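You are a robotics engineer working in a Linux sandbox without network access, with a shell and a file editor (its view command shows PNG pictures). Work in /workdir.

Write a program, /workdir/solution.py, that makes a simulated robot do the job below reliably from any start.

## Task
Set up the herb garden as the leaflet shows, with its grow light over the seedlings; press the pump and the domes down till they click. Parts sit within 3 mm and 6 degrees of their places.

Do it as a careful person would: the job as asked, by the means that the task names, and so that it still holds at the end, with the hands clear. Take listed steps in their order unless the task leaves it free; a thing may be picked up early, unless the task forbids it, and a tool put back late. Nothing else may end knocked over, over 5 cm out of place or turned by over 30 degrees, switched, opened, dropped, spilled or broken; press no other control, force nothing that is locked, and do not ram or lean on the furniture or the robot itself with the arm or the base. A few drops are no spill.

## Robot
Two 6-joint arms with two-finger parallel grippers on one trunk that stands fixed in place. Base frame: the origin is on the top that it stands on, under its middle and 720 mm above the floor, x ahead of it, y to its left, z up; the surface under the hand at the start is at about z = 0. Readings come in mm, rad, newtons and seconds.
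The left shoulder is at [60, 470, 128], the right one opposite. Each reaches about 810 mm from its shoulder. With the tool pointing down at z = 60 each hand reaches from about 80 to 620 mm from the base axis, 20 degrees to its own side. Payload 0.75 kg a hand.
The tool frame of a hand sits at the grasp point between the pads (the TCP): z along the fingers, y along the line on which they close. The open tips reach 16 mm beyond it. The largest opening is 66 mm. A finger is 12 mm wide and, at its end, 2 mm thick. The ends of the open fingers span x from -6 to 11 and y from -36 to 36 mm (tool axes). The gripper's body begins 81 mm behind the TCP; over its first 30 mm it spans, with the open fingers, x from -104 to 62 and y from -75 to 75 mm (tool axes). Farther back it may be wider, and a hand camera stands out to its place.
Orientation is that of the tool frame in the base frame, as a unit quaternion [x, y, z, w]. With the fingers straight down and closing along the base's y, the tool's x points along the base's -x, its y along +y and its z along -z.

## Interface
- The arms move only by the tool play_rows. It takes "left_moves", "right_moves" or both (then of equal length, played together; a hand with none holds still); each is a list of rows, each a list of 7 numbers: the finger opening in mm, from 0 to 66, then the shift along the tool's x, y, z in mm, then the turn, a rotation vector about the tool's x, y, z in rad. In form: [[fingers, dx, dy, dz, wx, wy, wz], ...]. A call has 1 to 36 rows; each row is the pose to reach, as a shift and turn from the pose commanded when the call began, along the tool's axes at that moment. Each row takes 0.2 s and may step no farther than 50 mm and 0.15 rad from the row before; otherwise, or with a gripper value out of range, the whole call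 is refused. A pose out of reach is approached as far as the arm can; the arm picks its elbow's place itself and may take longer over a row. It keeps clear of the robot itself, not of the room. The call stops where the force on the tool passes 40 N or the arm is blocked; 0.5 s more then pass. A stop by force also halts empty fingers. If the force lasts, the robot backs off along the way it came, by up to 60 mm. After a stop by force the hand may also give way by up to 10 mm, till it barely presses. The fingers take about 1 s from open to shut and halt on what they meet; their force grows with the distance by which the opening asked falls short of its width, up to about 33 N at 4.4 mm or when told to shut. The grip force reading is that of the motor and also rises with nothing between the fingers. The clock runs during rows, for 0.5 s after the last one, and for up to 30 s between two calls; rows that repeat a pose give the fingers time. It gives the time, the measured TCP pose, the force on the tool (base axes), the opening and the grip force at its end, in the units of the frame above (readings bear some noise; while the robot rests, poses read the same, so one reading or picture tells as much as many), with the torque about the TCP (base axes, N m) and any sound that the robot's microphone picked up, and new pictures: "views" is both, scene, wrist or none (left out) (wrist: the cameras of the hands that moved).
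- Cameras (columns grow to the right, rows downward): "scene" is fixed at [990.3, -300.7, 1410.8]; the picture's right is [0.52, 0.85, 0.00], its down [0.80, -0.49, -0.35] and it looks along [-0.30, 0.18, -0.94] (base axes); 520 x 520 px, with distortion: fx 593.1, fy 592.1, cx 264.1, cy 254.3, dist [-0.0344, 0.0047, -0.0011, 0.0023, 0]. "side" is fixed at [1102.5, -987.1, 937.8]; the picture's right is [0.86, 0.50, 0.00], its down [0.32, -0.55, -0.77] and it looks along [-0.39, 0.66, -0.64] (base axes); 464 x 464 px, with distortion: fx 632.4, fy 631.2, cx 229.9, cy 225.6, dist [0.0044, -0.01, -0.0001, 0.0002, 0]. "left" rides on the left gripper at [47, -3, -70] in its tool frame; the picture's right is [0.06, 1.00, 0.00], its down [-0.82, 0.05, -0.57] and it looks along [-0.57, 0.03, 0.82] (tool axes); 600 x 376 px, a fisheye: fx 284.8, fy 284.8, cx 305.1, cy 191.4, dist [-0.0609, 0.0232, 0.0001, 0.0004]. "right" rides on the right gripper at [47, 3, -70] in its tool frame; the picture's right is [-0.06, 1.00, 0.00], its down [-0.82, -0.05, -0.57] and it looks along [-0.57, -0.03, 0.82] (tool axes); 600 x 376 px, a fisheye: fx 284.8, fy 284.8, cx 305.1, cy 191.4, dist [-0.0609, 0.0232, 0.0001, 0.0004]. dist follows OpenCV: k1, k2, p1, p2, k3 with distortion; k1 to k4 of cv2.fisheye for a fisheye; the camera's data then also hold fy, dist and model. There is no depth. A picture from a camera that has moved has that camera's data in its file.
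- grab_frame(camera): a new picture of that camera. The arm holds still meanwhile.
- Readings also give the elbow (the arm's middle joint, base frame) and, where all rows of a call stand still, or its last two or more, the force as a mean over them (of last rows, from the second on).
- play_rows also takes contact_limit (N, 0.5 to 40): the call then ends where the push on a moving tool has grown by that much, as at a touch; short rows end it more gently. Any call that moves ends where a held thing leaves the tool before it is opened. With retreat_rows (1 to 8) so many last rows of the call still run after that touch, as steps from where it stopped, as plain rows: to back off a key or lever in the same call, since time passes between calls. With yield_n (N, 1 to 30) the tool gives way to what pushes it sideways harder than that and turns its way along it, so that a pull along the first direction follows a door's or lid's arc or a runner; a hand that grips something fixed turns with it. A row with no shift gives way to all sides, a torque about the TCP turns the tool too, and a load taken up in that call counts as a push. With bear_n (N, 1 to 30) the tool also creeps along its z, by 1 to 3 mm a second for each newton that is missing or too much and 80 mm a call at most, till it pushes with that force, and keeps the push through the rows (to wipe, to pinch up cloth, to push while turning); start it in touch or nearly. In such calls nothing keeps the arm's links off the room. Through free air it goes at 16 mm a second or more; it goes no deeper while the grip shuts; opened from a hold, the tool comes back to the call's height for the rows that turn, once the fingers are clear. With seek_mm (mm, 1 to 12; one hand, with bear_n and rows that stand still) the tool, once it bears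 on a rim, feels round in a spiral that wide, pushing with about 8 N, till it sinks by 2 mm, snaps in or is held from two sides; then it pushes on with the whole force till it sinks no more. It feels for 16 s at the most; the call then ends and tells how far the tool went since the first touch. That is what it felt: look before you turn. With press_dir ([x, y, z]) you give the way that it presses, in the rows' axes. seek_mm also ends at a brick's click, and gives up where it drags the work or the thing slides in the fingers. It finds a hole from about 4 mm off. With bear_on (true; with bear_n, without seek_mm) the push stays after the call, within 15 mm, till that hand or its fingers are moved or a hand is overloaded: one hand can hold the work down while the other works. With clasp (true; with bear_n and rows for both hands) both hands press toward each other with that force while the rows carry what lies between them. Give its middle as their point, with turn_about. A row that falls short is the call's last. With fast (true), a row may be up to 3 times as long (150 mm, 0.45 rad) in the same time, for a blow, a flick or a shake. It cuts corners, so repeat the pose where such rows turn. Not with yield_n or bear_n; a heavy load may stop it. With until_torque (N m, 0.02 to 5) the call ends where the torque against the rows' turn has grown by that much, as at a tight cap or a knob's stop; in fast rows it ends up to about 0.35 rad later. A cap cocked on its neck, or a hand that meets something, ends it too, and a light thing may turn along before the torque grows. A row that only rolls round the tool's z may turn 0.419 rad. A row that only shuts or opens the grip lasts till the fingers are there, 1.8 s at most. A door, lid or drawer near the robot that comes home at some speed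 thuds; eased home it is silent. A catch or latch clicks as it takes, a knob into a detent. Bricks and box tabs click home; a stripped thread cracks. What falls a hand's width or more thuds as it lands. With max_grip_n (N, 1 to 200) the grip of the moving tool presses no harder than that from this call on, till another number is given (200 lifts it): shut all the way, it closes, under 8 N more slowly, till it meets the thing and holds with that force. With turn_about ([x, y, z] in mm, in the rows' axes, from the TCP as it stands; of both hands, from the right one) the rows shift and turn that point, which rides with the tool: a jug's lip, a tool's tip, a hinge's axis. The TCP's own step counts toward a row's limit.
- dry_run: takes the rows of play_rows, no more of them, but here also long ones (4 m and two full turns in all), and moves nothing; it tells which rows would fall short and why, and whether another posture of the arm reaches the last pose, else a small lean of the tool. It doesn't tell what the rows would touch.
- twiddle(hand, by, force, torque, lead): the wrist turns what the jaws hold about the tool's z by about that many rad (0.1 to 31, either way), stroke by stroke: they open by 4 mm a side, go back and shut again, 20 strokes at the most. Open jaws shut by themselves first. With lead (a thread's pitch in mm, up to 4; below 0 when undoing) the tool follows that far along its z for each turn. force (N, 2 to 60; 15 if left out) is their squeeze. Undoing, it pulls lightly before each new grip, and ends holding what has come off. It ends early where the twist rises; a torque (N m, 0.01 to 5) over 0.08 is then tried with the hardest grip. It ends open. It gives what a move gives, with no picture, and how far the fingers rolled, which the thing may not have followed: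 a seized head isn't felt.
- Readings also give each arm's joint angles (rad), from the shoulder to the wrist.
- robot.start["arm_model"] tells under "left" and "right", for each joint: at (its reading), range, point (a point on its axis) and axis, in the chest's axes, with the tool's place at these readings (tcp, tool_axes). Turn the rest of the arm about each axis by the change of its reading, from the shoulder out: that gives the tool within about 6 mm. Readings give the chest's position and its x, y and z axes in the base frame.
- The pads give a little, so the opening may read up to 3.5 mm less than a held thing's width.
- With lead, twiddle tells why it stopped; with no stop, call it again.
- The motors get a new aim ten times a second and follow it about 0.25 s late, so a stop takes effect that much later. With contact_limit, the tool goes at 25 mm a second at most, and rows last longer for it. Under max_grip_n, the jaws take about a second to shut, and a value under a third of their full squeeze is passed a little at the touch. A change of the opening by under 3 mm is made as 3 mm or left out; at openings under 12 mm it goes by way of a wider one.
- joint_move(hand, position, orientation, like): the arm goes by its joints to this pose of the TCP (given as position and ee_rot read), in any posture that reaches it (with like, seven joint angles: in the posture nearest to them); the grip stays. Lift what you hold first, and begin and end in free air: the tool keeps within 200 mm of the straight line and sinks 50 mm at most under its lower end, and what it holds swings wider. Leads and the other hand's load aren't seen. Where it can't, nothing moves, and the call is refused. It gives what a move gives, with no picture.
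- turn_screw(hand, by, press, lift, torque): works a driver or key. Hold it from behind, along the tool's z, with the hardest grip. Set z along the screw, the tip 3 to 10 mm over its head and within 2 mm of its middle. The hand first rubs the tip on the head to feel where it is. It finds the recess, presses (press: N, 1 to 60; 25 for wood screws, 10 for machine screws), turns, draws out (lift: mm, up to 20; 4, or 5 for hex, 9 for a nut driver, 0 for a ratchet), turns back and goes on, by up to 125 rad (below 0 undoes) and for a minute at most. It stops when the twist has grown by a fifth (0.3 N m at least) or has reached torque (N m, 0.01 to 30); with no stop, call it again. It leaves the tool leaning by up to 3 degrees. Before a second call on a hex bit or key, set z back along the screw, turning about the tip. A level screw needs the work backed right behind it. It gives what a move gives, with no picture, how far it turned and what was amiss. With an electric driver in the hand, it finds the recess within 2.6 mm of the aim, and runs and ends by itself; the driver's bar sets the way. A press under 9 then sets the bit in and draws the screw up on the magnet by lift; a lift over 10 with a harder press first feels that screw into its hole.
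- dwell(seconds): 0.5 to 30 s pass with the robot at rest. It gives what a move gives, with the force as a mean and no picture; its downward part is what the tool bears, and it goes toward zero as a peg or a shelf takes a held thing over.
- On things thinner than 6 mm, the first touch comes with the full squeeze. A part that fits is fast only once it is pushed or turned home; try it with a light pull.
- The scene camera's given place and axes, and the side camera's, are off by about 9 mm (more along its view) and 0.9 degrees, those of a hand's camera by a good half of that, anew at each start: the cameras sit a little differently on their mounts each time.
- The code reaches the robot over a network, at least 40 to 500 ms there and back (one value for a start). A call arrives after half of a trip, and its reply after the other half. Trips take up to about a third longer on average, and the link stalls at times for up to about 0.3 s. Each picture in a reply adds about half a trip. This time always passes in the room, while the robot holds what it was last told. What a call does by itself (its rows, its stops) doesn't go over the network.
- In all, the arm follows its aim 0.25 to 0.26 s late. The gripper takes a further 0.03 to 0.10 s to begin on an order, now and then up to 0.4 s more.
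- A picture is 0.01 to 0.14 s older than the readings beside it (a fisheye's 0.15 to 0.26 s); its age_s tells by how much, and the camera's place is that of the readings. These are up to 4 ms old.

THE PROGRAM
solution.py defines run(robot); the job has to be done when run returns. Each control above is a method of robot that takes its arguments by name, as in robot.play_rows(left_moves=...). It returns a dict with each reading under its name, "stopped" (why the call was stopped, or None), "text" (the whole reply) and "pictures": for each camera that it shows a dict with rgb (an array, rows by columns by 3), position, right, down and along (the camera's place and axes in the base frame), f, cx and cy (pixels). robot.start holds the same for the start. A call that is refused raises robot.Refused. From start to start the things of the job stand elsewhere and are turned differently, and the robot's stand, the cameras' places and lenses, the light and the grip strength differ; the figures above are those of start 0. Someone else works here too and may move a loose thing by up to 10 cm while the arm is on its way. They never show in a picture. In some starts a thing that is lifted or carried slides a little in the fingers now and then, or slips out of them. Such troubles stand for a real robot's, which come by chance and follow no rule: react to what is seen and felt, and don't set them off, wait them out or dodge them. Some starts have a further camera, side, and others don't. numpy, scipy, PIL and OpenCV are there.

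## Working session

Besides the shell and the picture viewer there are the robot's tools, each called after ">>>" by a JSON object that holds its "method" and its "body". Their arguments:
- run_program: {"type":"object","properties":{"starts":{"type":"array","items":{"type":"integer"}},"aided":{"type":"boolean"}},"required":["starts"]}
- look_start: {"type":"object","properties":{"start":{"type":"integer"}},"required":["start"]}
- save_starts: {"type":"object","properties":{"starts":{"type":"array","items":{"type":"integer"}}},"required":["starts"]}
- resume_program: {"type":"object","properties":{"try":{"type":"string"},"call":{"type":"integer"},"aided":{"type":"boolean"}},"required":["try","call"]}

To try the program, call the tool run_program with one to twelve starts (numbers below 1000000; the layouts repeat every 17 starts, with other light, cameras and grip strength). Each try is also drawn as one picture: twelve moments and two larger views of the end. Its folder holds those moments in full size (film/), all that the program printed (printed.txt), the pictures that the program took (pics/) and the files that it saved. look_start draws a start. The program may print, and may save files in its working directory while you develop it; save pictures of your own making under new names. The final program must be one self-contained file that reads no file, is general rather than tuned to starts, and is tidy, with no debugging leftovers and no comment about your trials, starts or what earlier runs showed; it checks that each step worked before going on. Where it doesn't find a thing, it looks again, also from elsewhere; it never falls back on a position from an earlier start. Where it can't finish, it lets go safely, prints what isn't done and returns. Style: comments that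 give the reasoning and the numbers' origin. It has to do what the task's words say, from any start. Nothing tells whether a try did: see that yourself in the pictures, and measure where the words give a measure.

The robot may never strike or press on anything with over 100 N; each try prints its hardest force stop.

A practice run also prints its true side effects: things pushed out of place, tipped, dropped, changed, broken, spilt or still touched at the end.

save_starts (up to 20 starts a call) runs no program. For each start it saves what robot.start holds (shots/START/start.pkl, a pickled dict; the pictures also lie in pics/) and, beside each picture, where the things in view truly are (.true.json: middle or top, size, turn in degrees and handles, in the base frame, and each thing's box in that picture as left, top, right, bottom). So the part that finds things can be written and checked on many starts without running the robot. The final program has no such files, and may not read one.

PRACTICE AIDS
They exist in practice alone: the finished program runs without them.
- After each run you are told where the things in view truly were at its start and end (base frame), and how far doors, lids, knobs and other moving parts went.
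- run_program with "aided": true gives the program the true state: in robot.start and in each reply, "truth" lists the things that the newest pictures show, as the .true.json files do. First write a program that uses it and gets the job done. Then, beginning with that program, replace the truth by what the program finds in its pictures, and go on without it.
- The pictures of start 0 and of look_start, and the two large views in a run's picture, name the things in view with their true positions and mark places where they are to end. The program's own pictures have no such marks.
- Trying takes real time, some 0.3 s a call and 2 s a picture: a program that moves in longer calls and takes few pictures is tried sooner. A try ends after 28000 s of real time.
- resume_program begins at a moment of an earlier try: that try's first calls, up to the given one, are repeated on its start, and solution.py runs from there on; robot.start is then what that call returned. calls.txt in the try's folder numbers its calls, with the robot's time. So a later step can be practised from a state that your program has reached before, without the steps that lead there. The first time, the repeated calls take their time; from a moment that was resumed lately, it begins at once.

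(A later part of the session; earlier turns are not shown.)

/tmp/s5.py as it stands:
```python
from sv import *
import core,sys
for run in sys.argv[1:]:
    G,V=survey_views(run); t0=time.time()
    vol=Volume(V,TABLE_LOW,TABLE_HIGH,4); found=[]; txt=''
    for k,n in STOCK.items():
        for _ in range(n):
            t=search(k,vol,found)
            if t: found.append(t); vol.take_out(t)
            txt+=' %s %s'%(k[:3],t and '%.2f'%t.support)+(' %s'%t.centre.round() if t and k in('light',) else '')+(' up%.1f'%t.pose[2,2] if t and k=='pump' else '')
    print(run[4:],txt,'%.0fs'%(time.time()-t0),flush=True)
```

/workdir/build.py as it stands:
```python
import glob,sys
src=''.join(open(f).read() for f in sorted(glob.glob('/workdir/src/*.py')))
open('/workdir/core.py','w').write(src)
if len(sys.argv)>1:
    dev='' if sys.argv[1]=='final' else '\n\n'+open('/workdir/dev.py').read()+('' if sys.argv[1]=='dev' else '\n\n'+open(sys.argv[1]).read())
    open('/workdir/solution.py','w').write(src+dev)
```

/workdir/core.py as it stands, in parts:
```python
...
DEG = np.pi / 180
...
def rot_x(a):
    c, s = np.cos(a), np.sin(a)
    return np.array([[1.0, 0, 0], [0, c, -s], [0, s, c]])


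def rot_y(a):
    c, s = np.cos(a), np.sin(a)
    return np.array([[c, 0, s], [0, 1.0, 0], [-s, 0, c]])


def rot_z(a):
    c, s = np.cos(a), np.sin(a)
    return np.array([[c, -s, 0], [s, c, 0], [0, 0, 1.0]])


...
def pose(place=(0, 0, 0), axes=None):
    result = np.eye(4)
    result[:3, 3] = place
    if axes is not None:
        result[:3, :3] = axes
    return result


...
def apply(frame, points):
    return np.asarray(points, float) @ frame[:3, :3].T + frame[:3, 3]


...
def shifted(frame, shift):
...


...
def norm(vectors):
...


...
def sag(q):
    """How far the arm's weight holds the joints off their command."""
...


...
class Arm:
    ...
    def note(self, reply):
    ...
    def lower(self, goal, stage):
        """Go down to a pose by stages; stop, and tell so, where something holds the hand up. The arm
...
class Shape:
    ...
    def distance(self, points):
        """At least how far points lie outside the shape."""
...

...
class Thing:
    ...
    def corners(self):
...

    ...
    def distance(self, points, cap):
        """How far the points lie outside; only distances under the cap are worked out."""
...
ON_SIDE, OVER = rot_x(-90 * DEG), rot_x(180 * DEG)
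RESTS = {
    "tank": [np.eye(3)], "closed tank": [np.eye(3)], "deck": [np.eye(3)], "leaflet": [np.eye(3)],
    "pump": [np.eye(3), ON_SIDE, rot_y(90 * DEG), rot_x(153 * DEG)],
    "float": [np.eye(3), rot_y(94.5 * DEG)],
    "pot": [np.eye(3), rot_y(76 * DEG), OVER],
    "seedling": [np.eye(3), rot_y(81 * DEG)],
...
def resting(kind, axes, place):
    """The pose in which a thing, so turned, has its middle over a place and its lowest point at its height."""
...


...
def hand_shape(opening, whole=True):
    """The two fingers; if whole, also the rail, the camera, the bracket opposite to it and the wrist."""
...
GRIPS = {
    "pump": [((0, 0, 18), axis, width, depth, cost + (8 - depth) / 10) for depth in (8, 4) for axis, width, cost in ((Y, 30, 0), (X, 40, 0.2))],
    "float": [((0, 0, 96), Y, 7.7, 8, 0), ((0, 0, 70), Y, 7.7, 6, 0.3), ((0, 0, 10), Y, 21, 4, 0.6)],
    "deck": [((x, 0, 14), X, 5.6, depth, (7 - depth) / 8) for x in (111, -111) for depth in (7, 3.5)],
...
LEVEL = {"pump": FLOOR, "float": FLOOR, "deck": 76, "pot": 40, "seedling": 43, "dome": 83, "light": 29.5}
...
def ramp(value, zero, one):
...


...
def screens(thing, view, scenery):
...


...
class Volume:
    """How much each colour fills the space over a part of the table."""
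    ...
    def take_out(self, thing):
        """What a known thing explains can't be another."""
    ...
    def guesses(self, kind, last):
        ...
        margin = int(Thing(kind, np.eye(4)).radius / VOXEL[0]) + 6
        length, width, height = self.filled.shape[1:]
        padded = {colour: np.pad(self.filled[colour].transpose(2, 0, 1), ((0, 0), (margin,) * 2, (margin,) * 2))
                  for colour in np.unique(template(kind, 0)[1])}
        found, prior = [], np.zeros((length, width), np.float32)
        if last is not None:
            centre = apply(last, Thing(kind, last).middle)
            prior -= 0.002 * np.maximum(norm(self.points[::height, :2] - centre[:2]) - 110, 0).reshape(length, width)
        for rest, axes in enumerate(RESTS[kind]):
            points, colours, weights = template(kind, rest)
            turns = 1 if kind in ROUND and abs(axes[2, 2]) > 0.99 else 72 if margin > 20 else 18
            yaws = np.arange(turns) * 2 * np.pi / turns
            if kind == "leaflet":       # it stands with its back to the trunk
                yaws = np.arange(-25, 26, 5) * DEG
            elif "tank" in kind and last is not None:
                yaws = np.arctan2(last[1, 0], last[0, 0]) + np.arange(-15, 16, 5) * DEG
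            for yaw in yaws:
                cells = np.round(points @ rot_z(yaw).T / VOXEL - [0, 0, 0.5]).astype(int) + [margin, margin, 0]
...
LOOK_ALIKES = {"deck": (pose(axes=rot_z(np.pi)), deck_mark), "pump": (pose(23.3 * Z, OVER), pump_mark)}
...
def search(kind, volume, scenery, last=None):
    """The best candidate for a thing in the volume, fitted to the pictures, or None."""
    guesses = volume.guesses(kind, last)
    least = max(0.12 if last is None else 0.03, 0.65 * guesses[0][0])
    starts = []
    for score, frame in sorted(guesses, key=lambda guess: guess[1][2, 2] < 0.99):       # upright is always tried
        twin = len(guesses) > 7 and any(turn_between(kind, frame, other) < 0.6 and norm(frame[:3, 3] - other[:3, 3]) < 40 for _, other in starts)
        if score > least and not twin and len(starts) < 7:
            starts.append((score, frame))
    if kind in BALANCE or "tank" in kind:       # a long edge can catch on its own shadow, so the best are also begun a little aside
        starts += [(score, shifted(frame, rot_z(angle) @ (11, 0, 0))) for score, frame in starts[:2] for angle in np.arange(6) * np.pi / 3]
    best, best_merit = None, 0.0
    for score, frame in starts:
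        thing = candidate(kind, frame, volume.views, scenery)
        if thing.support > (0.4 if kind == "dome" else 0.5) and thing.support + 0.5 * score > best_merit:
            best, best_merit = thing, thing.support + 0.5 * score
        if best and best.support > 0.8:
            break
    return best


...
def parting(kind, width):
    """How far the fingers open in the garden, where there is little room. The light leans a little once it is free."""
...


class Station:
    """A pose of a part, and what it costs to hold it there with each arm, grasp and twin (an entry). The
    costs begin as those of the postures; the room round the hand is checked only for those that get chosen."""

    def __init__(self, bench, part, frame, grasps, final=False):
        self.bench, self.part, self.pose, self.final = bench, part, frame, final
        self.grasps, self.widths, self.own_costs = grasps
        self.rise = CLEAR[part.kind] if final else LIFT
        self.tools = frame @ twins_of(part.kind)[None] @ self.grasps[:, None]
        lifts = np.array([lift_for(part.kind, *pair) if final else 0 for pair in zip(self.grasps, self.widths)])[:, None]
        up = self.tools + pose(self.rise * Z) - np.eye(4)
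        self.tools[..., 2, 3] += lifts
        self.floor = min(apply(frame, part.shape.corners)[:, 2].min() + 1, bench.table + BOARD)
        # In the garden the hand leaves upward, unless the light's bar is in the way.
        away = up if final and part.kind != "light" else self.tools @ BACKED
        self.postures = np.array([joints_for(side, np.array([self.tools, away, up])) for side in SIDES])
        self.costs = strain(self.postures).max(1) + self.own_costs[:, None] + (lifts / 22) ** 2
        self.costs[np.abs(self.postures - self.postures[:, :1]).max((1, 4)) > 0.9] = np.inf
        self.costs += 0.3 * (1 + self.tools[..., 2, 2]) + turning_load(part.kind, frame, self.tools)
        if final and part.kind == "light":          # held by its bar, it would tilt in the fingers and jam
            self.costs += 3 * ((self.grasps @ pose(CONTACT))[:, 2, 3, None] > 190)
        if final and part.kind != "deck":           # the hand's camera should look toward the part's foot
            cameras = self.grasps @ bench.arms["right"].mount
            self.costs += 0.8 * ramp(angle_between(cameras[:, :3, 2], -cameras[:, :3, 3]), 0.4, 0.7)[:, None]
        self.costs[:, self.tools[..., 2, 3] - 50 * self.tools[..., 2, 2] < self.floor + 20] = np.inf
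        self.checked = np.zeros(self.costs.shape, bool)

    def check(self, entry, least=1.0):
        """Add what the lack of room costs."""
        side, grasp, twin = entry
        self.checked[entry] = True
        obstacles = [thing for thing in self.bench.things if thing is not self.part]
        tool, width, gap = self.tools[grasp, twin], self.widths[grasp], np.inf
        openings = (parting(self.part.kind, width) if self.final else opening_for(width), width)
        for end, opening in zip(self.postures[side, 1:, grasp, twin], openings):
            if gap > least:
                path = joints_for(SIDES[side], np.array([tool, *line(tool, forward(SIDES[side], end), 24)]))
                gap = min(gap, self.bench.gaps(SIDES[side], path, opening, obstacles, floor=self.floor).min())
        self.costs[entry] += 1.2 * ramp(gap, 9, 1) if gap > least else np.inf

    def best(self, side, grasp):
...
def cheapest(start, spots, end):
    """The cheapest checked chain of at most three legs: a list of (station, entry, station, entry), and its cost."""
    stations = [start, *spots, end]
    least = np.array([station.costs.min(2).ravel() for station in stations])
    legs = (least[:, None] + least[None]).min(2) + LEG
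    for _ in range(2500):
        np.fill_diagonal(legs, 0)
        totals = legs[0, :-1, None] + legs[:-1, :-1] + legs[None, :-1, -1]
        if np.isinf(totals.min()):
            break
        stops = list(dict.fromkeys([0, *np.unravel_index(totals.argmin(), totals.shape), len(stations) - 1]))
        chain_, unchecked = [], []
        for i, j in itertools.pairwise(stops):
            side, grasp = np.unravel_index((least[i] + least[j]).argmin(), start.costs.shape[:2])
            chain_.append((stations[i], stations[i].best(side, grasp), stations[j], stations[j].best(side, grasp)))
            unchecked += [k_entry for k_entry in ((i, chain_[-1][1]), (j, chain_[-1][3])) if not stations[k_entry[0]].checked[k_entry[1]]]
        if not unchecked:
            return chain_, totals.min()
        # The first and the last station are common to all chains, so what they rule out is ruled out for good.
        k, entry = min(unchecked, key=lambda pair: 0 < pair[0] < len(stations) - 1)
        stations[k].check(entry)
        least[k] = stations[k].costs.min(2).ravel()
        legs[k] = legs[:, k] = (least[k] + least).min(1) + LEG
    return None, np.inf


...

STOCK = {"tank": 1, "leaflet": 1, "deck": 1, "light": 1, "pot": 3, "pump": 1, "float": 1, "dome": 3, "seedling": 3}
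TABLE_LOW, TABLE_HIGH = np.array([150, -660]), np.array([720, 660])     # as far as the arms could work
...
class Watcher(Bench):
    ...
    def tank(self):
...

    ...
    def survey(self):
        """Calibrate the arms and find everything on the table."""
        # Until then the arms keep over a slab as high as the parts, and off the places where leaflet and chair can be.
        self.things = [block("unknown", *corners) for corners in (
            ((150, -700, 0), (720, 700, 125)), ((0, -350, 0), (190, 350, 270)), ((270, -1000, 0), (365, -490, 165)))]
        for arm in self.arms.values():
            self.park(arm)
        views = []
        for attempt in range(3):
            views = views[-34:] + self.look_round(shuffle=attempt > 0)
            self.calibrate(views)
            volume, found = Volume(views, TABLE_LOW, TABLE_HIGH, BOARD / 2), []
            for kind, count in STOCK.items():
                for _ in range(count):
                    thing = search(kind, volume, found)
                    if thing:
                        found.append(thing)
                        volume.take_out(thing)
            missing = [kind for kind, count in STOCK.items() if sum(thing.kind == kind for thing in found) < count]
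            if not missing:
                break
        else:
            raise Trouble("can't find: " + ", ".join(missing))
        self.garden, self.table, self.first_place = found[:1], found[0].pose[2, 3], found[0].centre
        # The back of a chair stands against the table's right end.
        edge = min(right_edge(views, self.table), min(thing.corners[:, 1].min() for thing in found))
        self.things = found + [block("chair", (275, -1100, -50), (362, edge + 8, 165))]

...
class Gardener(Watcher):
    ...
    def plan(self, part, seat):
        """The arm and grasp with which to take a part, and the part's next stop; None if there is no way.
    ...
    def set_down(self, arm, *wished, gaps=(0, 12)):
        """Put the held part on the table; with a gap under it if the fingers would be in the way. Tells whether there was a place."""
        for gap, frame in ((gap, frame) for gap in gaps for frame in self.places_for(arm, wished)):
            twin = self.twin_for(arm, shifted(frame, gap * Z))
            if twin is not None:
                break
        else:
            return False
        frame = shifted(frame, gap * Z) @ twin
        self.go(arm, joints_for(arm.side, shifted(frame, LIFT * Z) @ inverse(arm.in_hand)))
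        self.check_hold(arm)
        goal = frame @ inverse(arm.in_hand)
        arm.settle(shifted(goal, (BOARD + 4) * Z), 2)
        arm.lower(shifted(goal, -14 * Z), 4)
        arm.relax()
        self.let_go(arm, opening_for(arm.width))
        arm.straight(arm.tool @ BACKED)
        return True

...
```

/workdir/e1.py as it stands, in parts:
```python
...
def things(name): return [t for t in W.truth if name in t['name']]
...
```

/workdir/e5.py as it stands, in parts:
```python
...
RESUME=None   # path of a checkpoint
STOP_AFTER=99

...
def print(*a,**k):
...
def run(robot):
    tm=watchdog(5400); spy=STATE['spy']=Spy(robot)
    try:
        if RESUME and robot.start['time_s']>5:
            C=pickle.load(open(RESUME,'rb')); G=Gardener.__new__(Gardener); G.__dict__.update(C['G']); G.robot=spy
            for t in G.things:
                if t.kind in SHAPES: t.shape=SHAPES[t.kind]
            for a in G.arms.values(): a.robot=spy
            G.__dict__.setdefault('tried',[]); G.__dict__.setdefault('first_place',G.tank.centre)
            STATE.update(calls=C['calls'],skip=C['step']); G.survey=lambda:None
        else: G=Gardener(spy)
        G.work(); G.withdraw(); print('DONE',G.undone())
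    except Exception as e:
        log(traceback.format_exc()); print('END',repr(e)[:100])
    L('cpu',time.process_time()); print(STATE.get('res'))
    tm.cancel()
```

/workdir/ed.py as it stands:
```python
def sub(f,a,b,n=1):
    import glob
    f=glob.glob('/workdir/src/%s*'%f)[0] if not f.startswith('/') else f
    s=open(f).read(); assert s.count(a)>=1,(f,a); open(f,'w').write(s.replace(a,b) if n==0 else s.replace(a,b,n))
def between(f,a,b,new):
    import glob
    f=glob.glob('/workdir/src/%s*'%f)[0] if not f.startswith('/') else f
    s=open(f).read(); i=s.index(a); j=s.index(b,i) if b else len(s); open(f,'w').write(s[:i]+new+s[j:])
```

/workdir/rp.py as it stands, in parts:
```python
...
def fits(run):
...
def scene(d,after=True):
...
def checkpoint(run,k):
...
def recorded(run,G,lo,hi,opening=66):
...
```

```bash
cd /workdir && python3 - <<'E'
from ed import *
sub('65','''        for rest, axes in enumerate(RESTS[kind]):
            points, colours''','''        if kind == "leaflet":       # it stands behind the work, and would else be taken for the tank
            prior -= 0.002 * np.maximum(self.points[::height, 0] - 250, 0).reshape(length, width)
        for rest, axes in enumerate(RESTS[kind]):
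            points, colours''')
sub('65','len(starts) < 7','len(starts) < 12')
sub('65','''twin = len(guesses) > 7 and any(''','''twin = any(''')
sub('80','STOCK = {"tank": 1, "leaflet": 1, ','STOCK = {"leaflet": 1, "tank": 1, ')
sub('80','''        self.garden, self.table, self.first_place = found[:1], found[0].pose[2, 3], found[0].centre
''','''        self.garden = [thing for thing in found if thing.kind == "tank"]
        self.table, self.first_place = self.tank.pose[2, 3], self.tank.centre
''')
E
python3 build.py; grep -n "STOCK\|found\[" mock.py e5.py e6.py | head; (./py /tmp/s5.py $(cd runs; ls -d 018*) > /tmp/o1 & ./py /tmp/s5.py $(cd runs; ls -d 017*) >/tmp/o2; wait); cat /tmp/o1 /tmp/o2
```

```text
start1003  lea 0.90 tan 0.80 dec 0.96 lig 0.80 [465. 282.  18.] pot 0.90 pot 0.88 pot 0.83 pum 0.91 up1.0 flo 0.89 dom 0.71 dom 0.60 dom 0.59 see 0.95 see 0.95 see 0.84 31s
start1004  lea 0.88 tan 0.80 dec 0.96 lig 0.80 [472. 331.  16.] pot 0.80 pot 0.88 pot 0.75 pum 0.92 up1.0 flo 0.90 dom 0.65 dom 0.66 dom 0.57 see 0.95 see 0.97 see 0.82 38s
start1007  lea 0.92 tan 0.80 dec 0.95 lig 0.79 [466. 391.  16.] pot 0.83 pot 0.85 pot 0.84 pum 0.94 up1.0 flo 0.87 dom 0.68 dom 0.64 dom 0.63 see 0.95 see 0.95 see 0.85 24s
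start1008  lea 0.90 tan 0.79 dec 0.90 lig 0.80 [462. 415.  17.] pot 0.87 pot 0.83 pot 0.79 pum 0.79 up1.0 flo 0.84 dom 0.68 dom 0.67 dom 0.64 see 0.94 see 0.95 see 0.87 25s
start1010  lea 0.86 tan 0.75 dec 0.95 lig 0.79 [471. 385.  17.] pot 0.79 pot 0.73 pot 0.72 pum 0.79 up1.0 flo 0.82 dom 0.72 dom 0.61 dom 0.60 see 0.96 see 0.93 see 0.81 32s
start1012  lea 0.84 tan 0.82 dec 0.95 lig 0.80 [461. 321.  16.] pot 0.88 pot 0.84 pot 0.88 pum 0.96 up1.0 flo 0.90 dom 0.68 dom 0.65 dom 0.62 see 0.96 see 0.93 see 0.85 10s
start1005  lea 0.88 tan 0.81 dec 0.96 lig 0.83 [450. 281.  14.] pot 0.82 pot 0.80 pot 0.80 pum 0.87 up0.9 flo 0.91 dom 0.61 dom 0.61 dom 0.59 see 0.93 see 0.95 see 0.93 28s
start1006  lea 0.92 tan 0.80 dec 0.94 lig 0.82 [448. 415.  16.] pot 0.92 pot 0.88 pot 0.78 pum 0.94 up1.0 flo 0.86 dom 0.61 dom 0.58 dom 0.59 see 0.94 see 0.96 see 0.78 37s
start1009  lea 0.91 tan 0.81 dec 0.87 lig 0.83 [470. 296.  14.] pot 0.81 pot 0.86 pot 0.88 pum 0.87 up1.0 flo 0.88 dom 0.63 dom 0.58 dom 0.57 see 0.94 see 0.93 see 0.86 18s
start1011  lea 0.91 tan 0.81 dec 0.94 lig 0.81 [466. 388.  18.] pot 0.82 pot 0.80 pot 0.75 pum 0.88 up1.0 flo 0.82 dom 0.63 dom 0.64 dom 0.57 see 0.85 see 0.82 see 0.80 31s
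start1015  lea 0.92 tan 0.80 dec 0.94 lig 0.81 [462. 279.  14.] pot 0.85 pot 0.83 pot 0.76 pum 0.94 up1.0 flo 0.85 dom 0.68 dom 0.60 dom 0.60 see 0.95 see 0.94 see 0.80 16s
start1019  lea 0.91 tan 0.80 dec 0.95 lig 0.78 [445. 380.  15.] pot 0.82 pot 0.83 pot 0.86 pum 0.95 up1.0 flo 0.88 dom 0.65 dom 0.63 dom 0.56 see 0.90 see 0.96 see 0.75 22s
```

```bash
cd /workdir && cat > /tmp/s8.py <<'E'
from sv import *
import core,sys
run='018_start1008'
G=checkpoint(run,2)
V=recorded(run,G,219,235,56)
pump=[t for t in G.things if t.kind=='pump'][0]
sc=[t for t in G.scenery if t is not pump]
vol=Volume(V,np.array([150,-250]),np.array([680,400]),G.table+4)
for t in sc: vol.take_out(t)
t=search('pump',vol,sc,pose([351,92,60]))
print(t.centre,t.pose[:3,2],t.support)
# all pump fits of recent runs: would the mark test flip any of them?
for r in sorted(glob.glob('runs/01[78]*')):
    r=r[5:]
    if not os.path.exists(f'runs/{r}/fits.pkl'): continue
    out=[]
    for n,d in fits(r).items():
        if len(d['freedoms'])==1 and len(d['views'])>=2 and d['things'][d['freedoms'][0][0][0]][0]=='pump':
            Vs,S,FR=scene(d); p=FR[0].things[0]; ht,mark=LOOK_ALIKES['pump']
            out.append([round(float(sum(mark(f,v,screens(p,v,S))*min(220/norm(p.centre-v.place),1)**2 for v in Vs)),1) for f in (p.pose,p.pose@ht)])
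    print(r,out[:12])
pump.pose=t.pose
for k,frame in enumerate([t.pose]+[resting('pump',rot_z(a)@rot_x(153*DEG),np.array([x,y,G.table+z])) for a,x,y,z in ((0,347,-74,0),(1,560,-300,8),(2,620,0,0),(3,360,200,0),(4.5,500,-420,0),(5,347,60,0))]):
    pump.pose=frame; G.tried=[]; seq=[]; t0=time.time()
    for leg in range(6):
        p=G.plan(pump,pose(LEVEL['pump']*Z))
        if not p: seq.append(None); break
        seq.append((p[0].side[0],p[2] and (p[2][0][:3,3].round(),p[2][0][2,2].round(1))))
        if not p[2]: break
        pump.pose=p[2][0]
    print(k,seq,'%.0fs'%(time.time()-t0))
E
./py /tmp/s8.py
```

```text
[349.37 -70.65  16.46] [ 0.25  0.31 -0.92] 0.737376165854879
017_start1005 [[1.4, 0.0], [2.1, 0.0], [1.4, 0.0], [2.1, 0.0], [1.4, 0.0], [2.1, 0.0]]
017_start1006 [[1.4, 0.0], [2.1, 0.0], [1.4, 0.0], [2.1, 0.0]]
017_start1009 [[1.4, 0.0], [2.1, 0.0], [1.4, 0.0], [2.1, 0.0]]
017_start1011 [[1.4, 0.0], [2.1, 0.0], [1.4, 0.0], [2.1, 0.0]]
017_start1015 [[1.4, 0.0], [2.1, 0.0]]
017_start1019 [[1.4, 0.0], [2.1, 0.0]]
018_start1003 [[1.4, 0.0], [2.1, 0.0]]
018_start1004 [[1.4, 0.0], [2.1, 0.0], [1.4, 0.0], [2.1, 0.0]]
018_start1008 [[1.4, 0.0], [2.1, 0.0], [0.7, -0.3], [0.7, -0.6], [1.4, 0.0], [2.1, 0.0], [-0.6, 0.0], [-0.9, 0.0], [-0.6, 0.0], [-0.9, 0.0], [-0.6, 0.0], [-0.9, 0.0]]
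018_start1010 [[1.4, 0.0], [2.1, 0.0], [1.4, 0.0], [2.1, 0.0]]
018_start1012 [[1.4, 0.0], [2.1, 0.0]]
0 [None] 4s
1 [None] 8s
2 [None] 8s
3 [None] 1s
4 [('l', (array([347., 173.,  16.]), np.float64(0.0))), ('l', (array([360., 120.,   1.]), np.float64(1.0))), ('l', None)] 9s
5 [('r', (array([347.,  40.,  16.]), np.float64(0.0))), ('l', (array([360., 120.,   1.]), np.float64(1.0))), ('l', None)] 10s
6 [None] 10s
```

```bash
cd /workdir && python3 - <<'E'
from ed import *
sub('55','''    "pump": [((0, 0, 18), axis, width, depth, cost + (8 - depth) / 10) for depth in (8, 4) for axis, width, cost in ((Y, 30, 0), (X, 40, 0.2))],
''','''    "pump": [((0, 0, z), axis, width, depth, cost + more) for z, depth, cost in ((18, 8, 0), (18, 4, 0.4), (8, 4, 0.8))
             for axis, width, more in ((Y, 30, 0), (X, 40, 0.2))],
''')
E
python3 build.py; cat > /tmp/s9.py <<'E'
from sv import *
import core,sys
rng=np.random.default_rng(int(sys.argv[1]))
for run in sys.argv[2:]:
  G=checkpoint(run,2)
  pump=[t for t in G.things if t.kind=='pump'][0]
  for k in range(8):
    R=[rot_x(157*DEG),rot_y(157*DEG),OVER,rot_y(90*DEG),ON_SIDE,rot_x(157*DEG),rot_y(157*DEG),rot_y(90*DEG)][k]
    while 1:
        frame=resting('pump',rot_z(rng.uniform(0,6.3))@R,np.r_[rng.uniform([300,-450],[640,200]),G.table+4])
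        if min(t.distance(apply(frame,pump.shape.skin),40).min() for t in G.things if t is not pump)>15: break
    pump.pose=frame; G.tried=[]; seq=[]; t0=time.time()
    for leg in range(6):
        p=G.plan(pump,pose(LEVEL['pump']*Z))
        if not p: seq.append(None); break
        seq.append(p[0].side[0]+(' %.1f'%p[2][0][2,2] if p[2] else ''))
        if not p[2]: break
        pump.pose=p[2][0]
    print(run[9:],k,frame[:2,3].round(),'up %.1f'%frame[2,2],seq,'%.0fs'%(time.time()-t0),flush=True)
E
(./py /tmp/s9.py 1 018_start1008 017_start1005 > /tmp/o1 & ./py /tmp/s9.py 2 017_start1019 018_start1012 >/tmp/o2; wait); cat /tmp/o1 /tmp/o2
```

```text
1008 0 [ 624. -361.] up -0.9 [None] 9s
1008 1 [ 552. -101.] up -0.9 [None] 4s
1008 2 [546. -98.] up -1.0 [None] 8s
1008 3 [357. 166.] up 0.0 ['l 1.0', 'l'] 2s
1008 4 [338. -30.] up 0.0 [None] 13s
1008 5 [575.  -3.] up -0.9 [None] 1s
1008 6 [364.  76.] up -0.9 [None] 9s
1008 7 [324.  93.] up 0.0 ['l 1.0', 'l'] 2s
1005 0 [ 352. -132.] up -0.9 [None] 12s
1005 1 [ 362. -188.] up -0.9 [None] 12s
1005 2 [ 389. -176.] up -1.0 [None] 11s
1005 3 [376.  41.] up 0.0 [None] 12s
1005 4 [ 331. -202.] up 0.0 ['r 1.0', 'r'] 8s
1005 5 [ 449. -214.] up -0.9 [None] 11s
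1005 6 [408. -79.] up -0.9 ['l 0.0', 'r 1.0', 'r'] 12s
1005 7 [633.  30.] up 0.0 [None] 2s
1019 0 [397.  79.] up -0.9 ['l 0.0', 'r 1.0', 'l'] 10s
1019 1 [ 317. -275.] up -0.9 ['r 0.0', 'l 1.0', 'l'] 9s
1019 2 [629.  -6.] up -1.0 [None] 2s
1019 3 [618.  55.] up 0.0 [None] 2s
1019 4 [ 625. -139.] up 0.0 ['r 0.0', 'r 1.0', 'l'] 12s
1019 5 [596.  -7.] up -0.9 [None] 3s
1019 6 [608. -53.] up -0.9 [None] 1s
1019 7 [304.  -1.] up 0.0 ['l 0.0', 'l 1.0', 'l'] 7s
1012 0 [604.  88.] up -0.9 [None] 2s
1012 1 [634. -68.] up -0.9 [None] 1s
1012 2 [362. -58.] up -1.0 [None] 7s
1012 3 [298.  84.] up 0.0 ['l 1.0', 'r'] 3s
1012 4 [463. 168.] up 0.0 ['l 0.0', 'l 1.0', 'l'] 16s
1012 5 [ 628. -307.] up -0.9 [None] 9s
1012 6 [617.  56.] up -0.9 [None] 2s
1012 7 [ 574. -404.] up 0.0 [None] 13s
```

```bash
cd /workdir && for f in runs/01[0-4578]*/log.txt; do python3 - $f <<'E'
import sys,re
L=open(sys.argv[1]).read().split('\n'); out=[]; step=''; grip=0
for i,l in enumerate(L):
    m=re.search(r'## step (\d+) (\w+)',l)
    if m: step=m.group(1)+m.group(2)
    if '=grip' in l: grip=float(l[4:10])
    if 'TROUBLE' in l and ('left the tool' in l or 'slipped' in l):
        ctx=[x for x in L[max(0,i-4):i] if '!!' in x]
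        nxt=[x for x in L[i:i+14] if 'search' in x and 'None' not in x or 'recover' in x][:2]
        out.append('   %s +%.0fs %s | %s'%(step,float(l[4:10])-grip,','.join(x.split('!!')[1].split()[0] for x in ctx),' -> '.join(re.sub(r'\s+',' ',x[10:])[:48] for x in nxt)))
if out: print(sys.argv[1][5:-8]); print('\n'.join(out))
E
done; ls -d runs/01[0-4578]* | wc -l
```

```text
012_start9
   7seedling +3s lift | recover seedling[333.4 58. 43.2] False ->  search seedling [338. 63. 19.] 0.82 up 0.17
   7seedling +1s lift | recover seedling[339.4 63.4 44.5] False ->  search seedling [344. 61. 19.] 0.86 up 0.15
   13light +1s lift | recover light[462.1 319.4 41.9] False ->  search light [461. 321. 16.] 0.84 up 0.00
013_start1
   7seedling +17s lower,set_down | recover seedling[353.2 124.9 9.8] False -> recover seedling[354.1 123.6 17.3] False
014_start16
   10dome +7s insert | recover dome[510.3 16.9 202.9] False ->  search dome [ 417. -261. 31.] 0.74 up -0.39
014_start4
   4pot +5s insert | recover pot[369.3 32.1 121.2] False ->  search pot [394. 102. 25.] 0.88 up 0.26
017_start1009
   8seedling +18s lower,set_down | recover seedling[351.7 96.9 8. ] [ 0. 0. 43.] Fa -> recover seedling[353.1 95.1 16.2] [ 0. 0. 43.] F
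018_start1004
   7seedling +18s lower,set_down | recover seedling[349.3 126.6 7.1] [-68. 0. 43.]  -> recover seedling[349.9 124.2 19.3] [-68. 0. 43.]
018_start1008
   2pump +4s set_down | recover pump[ 610.3 -259.6 101.6] [0. 0. 6.] Fal ->  search pump [ 595. -253. 24.] 0.88 up -0.01
   2pump +8s set_down | recover pump[351.4 92.3 71.9] [0. 0. 6.] False ->  search pump [347. -74. 23.] 0.66 up 0.92
   2pump +2s lift | recover pump[346.5 53. 46.2] [0. 0. 6.] False ->  search pump [346. 52. 23.] 0.74 up 1.00
018_start1010
   7seedling +19s lower,set_down | recover seedling[337.5 141.6 10.9] [-68. 0. 43.] -> recover seedling[339. 139.3 21.9] [-68. 0. 43.] 
48
```

```bash
cd /workdir && python3 - <<'E'
from ed import *
sub('70','''        self.costs[:, self.tools[..., 2, 3] - 50 * self.tools[..., 2, 2] < self.floor + 20] = np.inf
''','''        # The room between the hand and the table is quickly worked out for all entries, and rules out most.
        self.headroom = self.tools[..., 2, 3] - self.floor + np.array(
            [(tools[:, 2, :3] @ hand_shape(round(parting(part.kind, width))).corners.T).min(1) for tools, width in zip(self.tools, self.widths)])
        self.costs += np.where(self.headroom > -2, cramp(self.headroom), np.inf)
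''')
sub('70','''        self.costs[entry] += 1.2 * ramp(gap, 9, 1) if gap > least else np.inf
''','''        self.costs[entry] += cramp(gap) - cramp(self.headroom[grasp, twin]) if gap > least else np.inf
''')
sub('70','''class Station:
''','''def cramp(gap):
    """The cost of having only so much room round the hand."""
    return 1.2 * ramp(gap, 9, 1)


class Station:
''')
sub('70','''    """The cheapest checked chain of at most three legs: a list''','''    """The cheapest checked chain of at most five legs: a list''')
sub('70','''    for _ in range(2500):
        np.fill_diagonal(legs, 0)
        totals = legs[0, :-1, None] + legs[:-1, :-1] + legs[None, :-1, -1]
        if np.isinf(totals.min()):
            break
        stops = list(dict.fromkeys([0, *np.unravel_index(totals.argmin(), totals.shape), len(stations) - 1]))
''','''    for _ in range(4000):
        np.fill_diagonal(legs, 0)
        totals = [legs[0]]      # what it costs to get to each station in at most 1, 2, ... legs
        while len(totals) < 5:
            totals.append((totals[-1][:, None] + legs).min(0))
        if np.isinf(totals[-1][-1]):
            break
        stops = [len(stations) - 1]
        for before in totals[-2::-1]:
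            stops.append((before + legs[:, stops[-1]]).argmin())
        stops = list(dict.fromkeys([0, *stops[::-1]]))
''')
sub('70','''            return chain_, totals.min()''','''            return chain_, totals[-1][-1]''')
sub('90','''        arm.lower(shifted(goal, -14 * Z), 4)''','''        arm.lower(shifted(goal, -7 * Z), 4)''')
E
python3 build.py; (./py /tmp/s9.py 1 018_start1008 017_start1005 > /tmp/o1 & ./py /tmp/s9.py 2 017_start1019 018_start1012 >/tmp/o2; wait); cat /tmp/o1 /tmp/o2
```

```text
1008 0 [ 624. -361.] up -0.9 ['r 0.0', 'r 1.0', 'r 1.0', 'l'] 13s
1008 1 [ 552. -101.] up -0.9 [None] 2s
1008 2 [546. -98.] up -1.0 ['r 0.0', 'r 1.0', 'r 1.0', 'l'] 12s
1008 3 [357. 166.] up 0.0 ['l 1.0', 'l'] 1s
1008 4 [338. -30.] up 0.0 ['r 1.0', 'r 1.0', 'l'] 7s
1008 5 [575.  -3.] up -0.9 [None] 3s
1008 6 [364.  76.] up -0.9 [None] 3s
1008 7 [324.  93.] up 0.0 ['l 1.0', 'l'] 1s
1005 0 [ 352. -132.] up -0.9 ['r 0.0', 'r 1.0', 'r'] 16s
1005 1 [ 362. -188.] up -0.9 ['r 0.0', 'r 1.0', 'r'] 11s
1005 2 [ 389. -176.] up -1.0 ['r 0.0', 'r 1.0', 'r'] 13s
1005 3 [376.  41.] up 0.0 ['l 0.0', 'r 1.0', 'r'] 11s
1005 4 [ 331. -202.] up 0.0 ['r 1.0', 'r'] 5s
1005 5 [ 449. -214.] up -0.9 ['r 0.0', 'r 1.0', 'r'] 10s
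1005 6 [408. -79.] up -0.9 ['l 0.0', 'r 1.0', 'r'] 8s
1005 7 [633.  30.] up 0.0 [None] 3s
1019 0 [397.  79.] up -0.9 ['l 0.0', 'r 1.0', 'l'] 5s
1019 1 [ 317. -275.] up -0.9 ['r 0.0', 'l 1.0', 'l'] 4s
1019 2 [629.  -6.] up -1.0 [None] 3s
1019 3 [618.  55.] up 0.0 [None] 3s
1019 4 [ 625. -139.] up 0.0 ['r 0.0', 'r 1.0', 'l'] 5s
1019 5 [596.  -7.] up -0.9 [None] 3s
1019 6 [608. -53.] up -0.9 [None] 2s
1019 7 [304.  -1.] up 0.0 ['l 0.0', 'l 1.0', 'l'] 2s
1012 0 [604.  88.] up -0.9 [None] 3s
1012 1 [634. -68.] up -0.9 [None] 3s
1012 2 [362. -58.] up -1.0 [None] 3s
1012 3 [298.  84.] up 0.0 ['l 1.0', 'r'] 1s
1012 4 [463. 168.] up 0.0 ['l 0.0', 'r 1.0', 'r'] 8s
1012 5 [ 628. -307.] up -0.9 ['r 0.0', 'r 1.0', 'r'] 6s
1012 6 [617.  56.] up -0.9 [None] 3s
1012 7 [ 574. -404.] up 0.0 ['r 0.0', 'r 1.0', 'r'] 7s
```

```bash
cd /workdir; python3 - <<'E'
s=open('e5.py').read()
s=s.replace("            for a in G.arms.values(): a.robot=spy\n","            for a in G.arms.values(): a.robot=spy; a.note(robot.start); a.command=a.reading-sag(a.reading); a.asked=a.opening\n")
open('e5.py','w').write(s)
E
python3 build.py e5.py && (python3 mock.py 1 7 14 > /tmp/o1 2>&1 & python3 mock.py 5 15 16 > /tmp/o2 2>&1; wait); cat /tmp/o1 /tmp/o2; sed -n 232,238p runs/018_start1008/calls.txt | cut -c1-120
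sed -e "s#^RESUME=None.*#RESUME='/workdir/runs/018_start1008/cp2.pkl'#; s/^STOP_AFTER=99/STOP_AFTER=2/" e5.py > e7.py; python3 build.py e7.py
```

```text
the pump lies otherwise than it seemed; trying again
a place is out of the arm's reach; trying again
the pump lies otherwise than it seemed; trying again
a place is out of the arm's reach; trying again
a place is out of the arm's reach; trying again
a place is out of the arm's reach; trying again
the pump lies otherwise than it seemed; trying again
a place is out of the arm's reach; trying again
the pump lies otherwise than it seemed; trying again
the pump lies otherwise than it seemed; trying again
the pump lies otherwise than it seemed; trying again
a place is out of the arm's reach; trying again
the pump lies otherwise than it seemed; trying again
1 Trouble('the pump could not be put in') in 2 calls 199 pics 56 t 415 cpu 22
the pump lies otherwise than it seemed; trying again
no way to take a pump; trying again
the pump lies otherwise than it seemed; trying again
a place is out of the arm's reach; trying again
a place is out of the arm's reach; trying again
a place is out of the arm's reach; trying again
the pump lies otherwise than it seemed; trying again
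a place is out of the arm's reach; trying again
7 Trouble('the pump could not be put in') in 2 calls 305 pics 77 t 571 cpu 41
the pump lies otherwise than it seemed; trying again
the pump lies otherwise than it seemed; trying again
the pump lies otherwise than it seemed; trying again
the pump lies otherwise than it seemed; trying again
the pump lies otherwise than it seemed; trying again
14 Trouble('the pump could not be put in') in 2 calls 339 pics 74 t 607 cpu 36
the pump lies otherwise than it seemed; trying again
a place is out of the arm's reach; trying again
a place is out of the arm's reach; trying again
a place is out of the arm's reach; trying again
a place is out of the arm's reach; trying again
the pump lies otherwise than it seemed; trying again
a place is out of the arm's reach; trying again
a place is out of the arm's reach; trying again
5 Trouble('the pump could not be put in') in 2 calls 289 pics 71 t 543 cpu 46
the pump lies otherwise than it seemed; trying again
the pump lies otherwise than it seemed; trying again
the pump lies otherwise than it seemed; trying again
a place is out of the arm's reach; trying again
the pump lies otherwise than it seemed; trying again
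the pump lies otherwise than it seemed; trying again
the pump lies otherwise than it seemed; trying again
a place is out of the arm's reach; trying again
the pump lies otherwise than it seemed; trying again
the pump lies otherwise than it seemed; trying again
a place is out of the arm's reach; trying again
the pump lies otherwise than it seemed; trying again
15 Trouble('the pump could not be put in') in 2 calls 176 pics 51 t 344 cpu 34
the pump lies otherwise than it seemed; trying again
a place is out of the arm's reach; trying again
the pump lies otherwise than it seemed; trying again
a place is out of the arm's reach; trying again
the pump lies otherwise than it seemed; trying again
a place is out of the arm's reach; trying again
a place is out of the arm's reach; trying again
a place is out of the arm's reach; trying again
the pump lies otherwise than it seemed; trying again
the pump lies otherwise than it seemed; trying again
a place is out of the arm's reach; trying again
a place is out of the arm's reach; trying again
the pump lies otherwise than it seemed; trying again
16 Trouble('the pump could not be put in') in 2 calls 166 pics 52 t 365 cpu 20
232 475.4 s play_rows
233 475.5 s grab_frame
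234 481.3 s play_rows
235 481.4 s grab_frame
236 486.4 s play_rows
237 487.6 s play_rows
238 491.3 s play_rows
```

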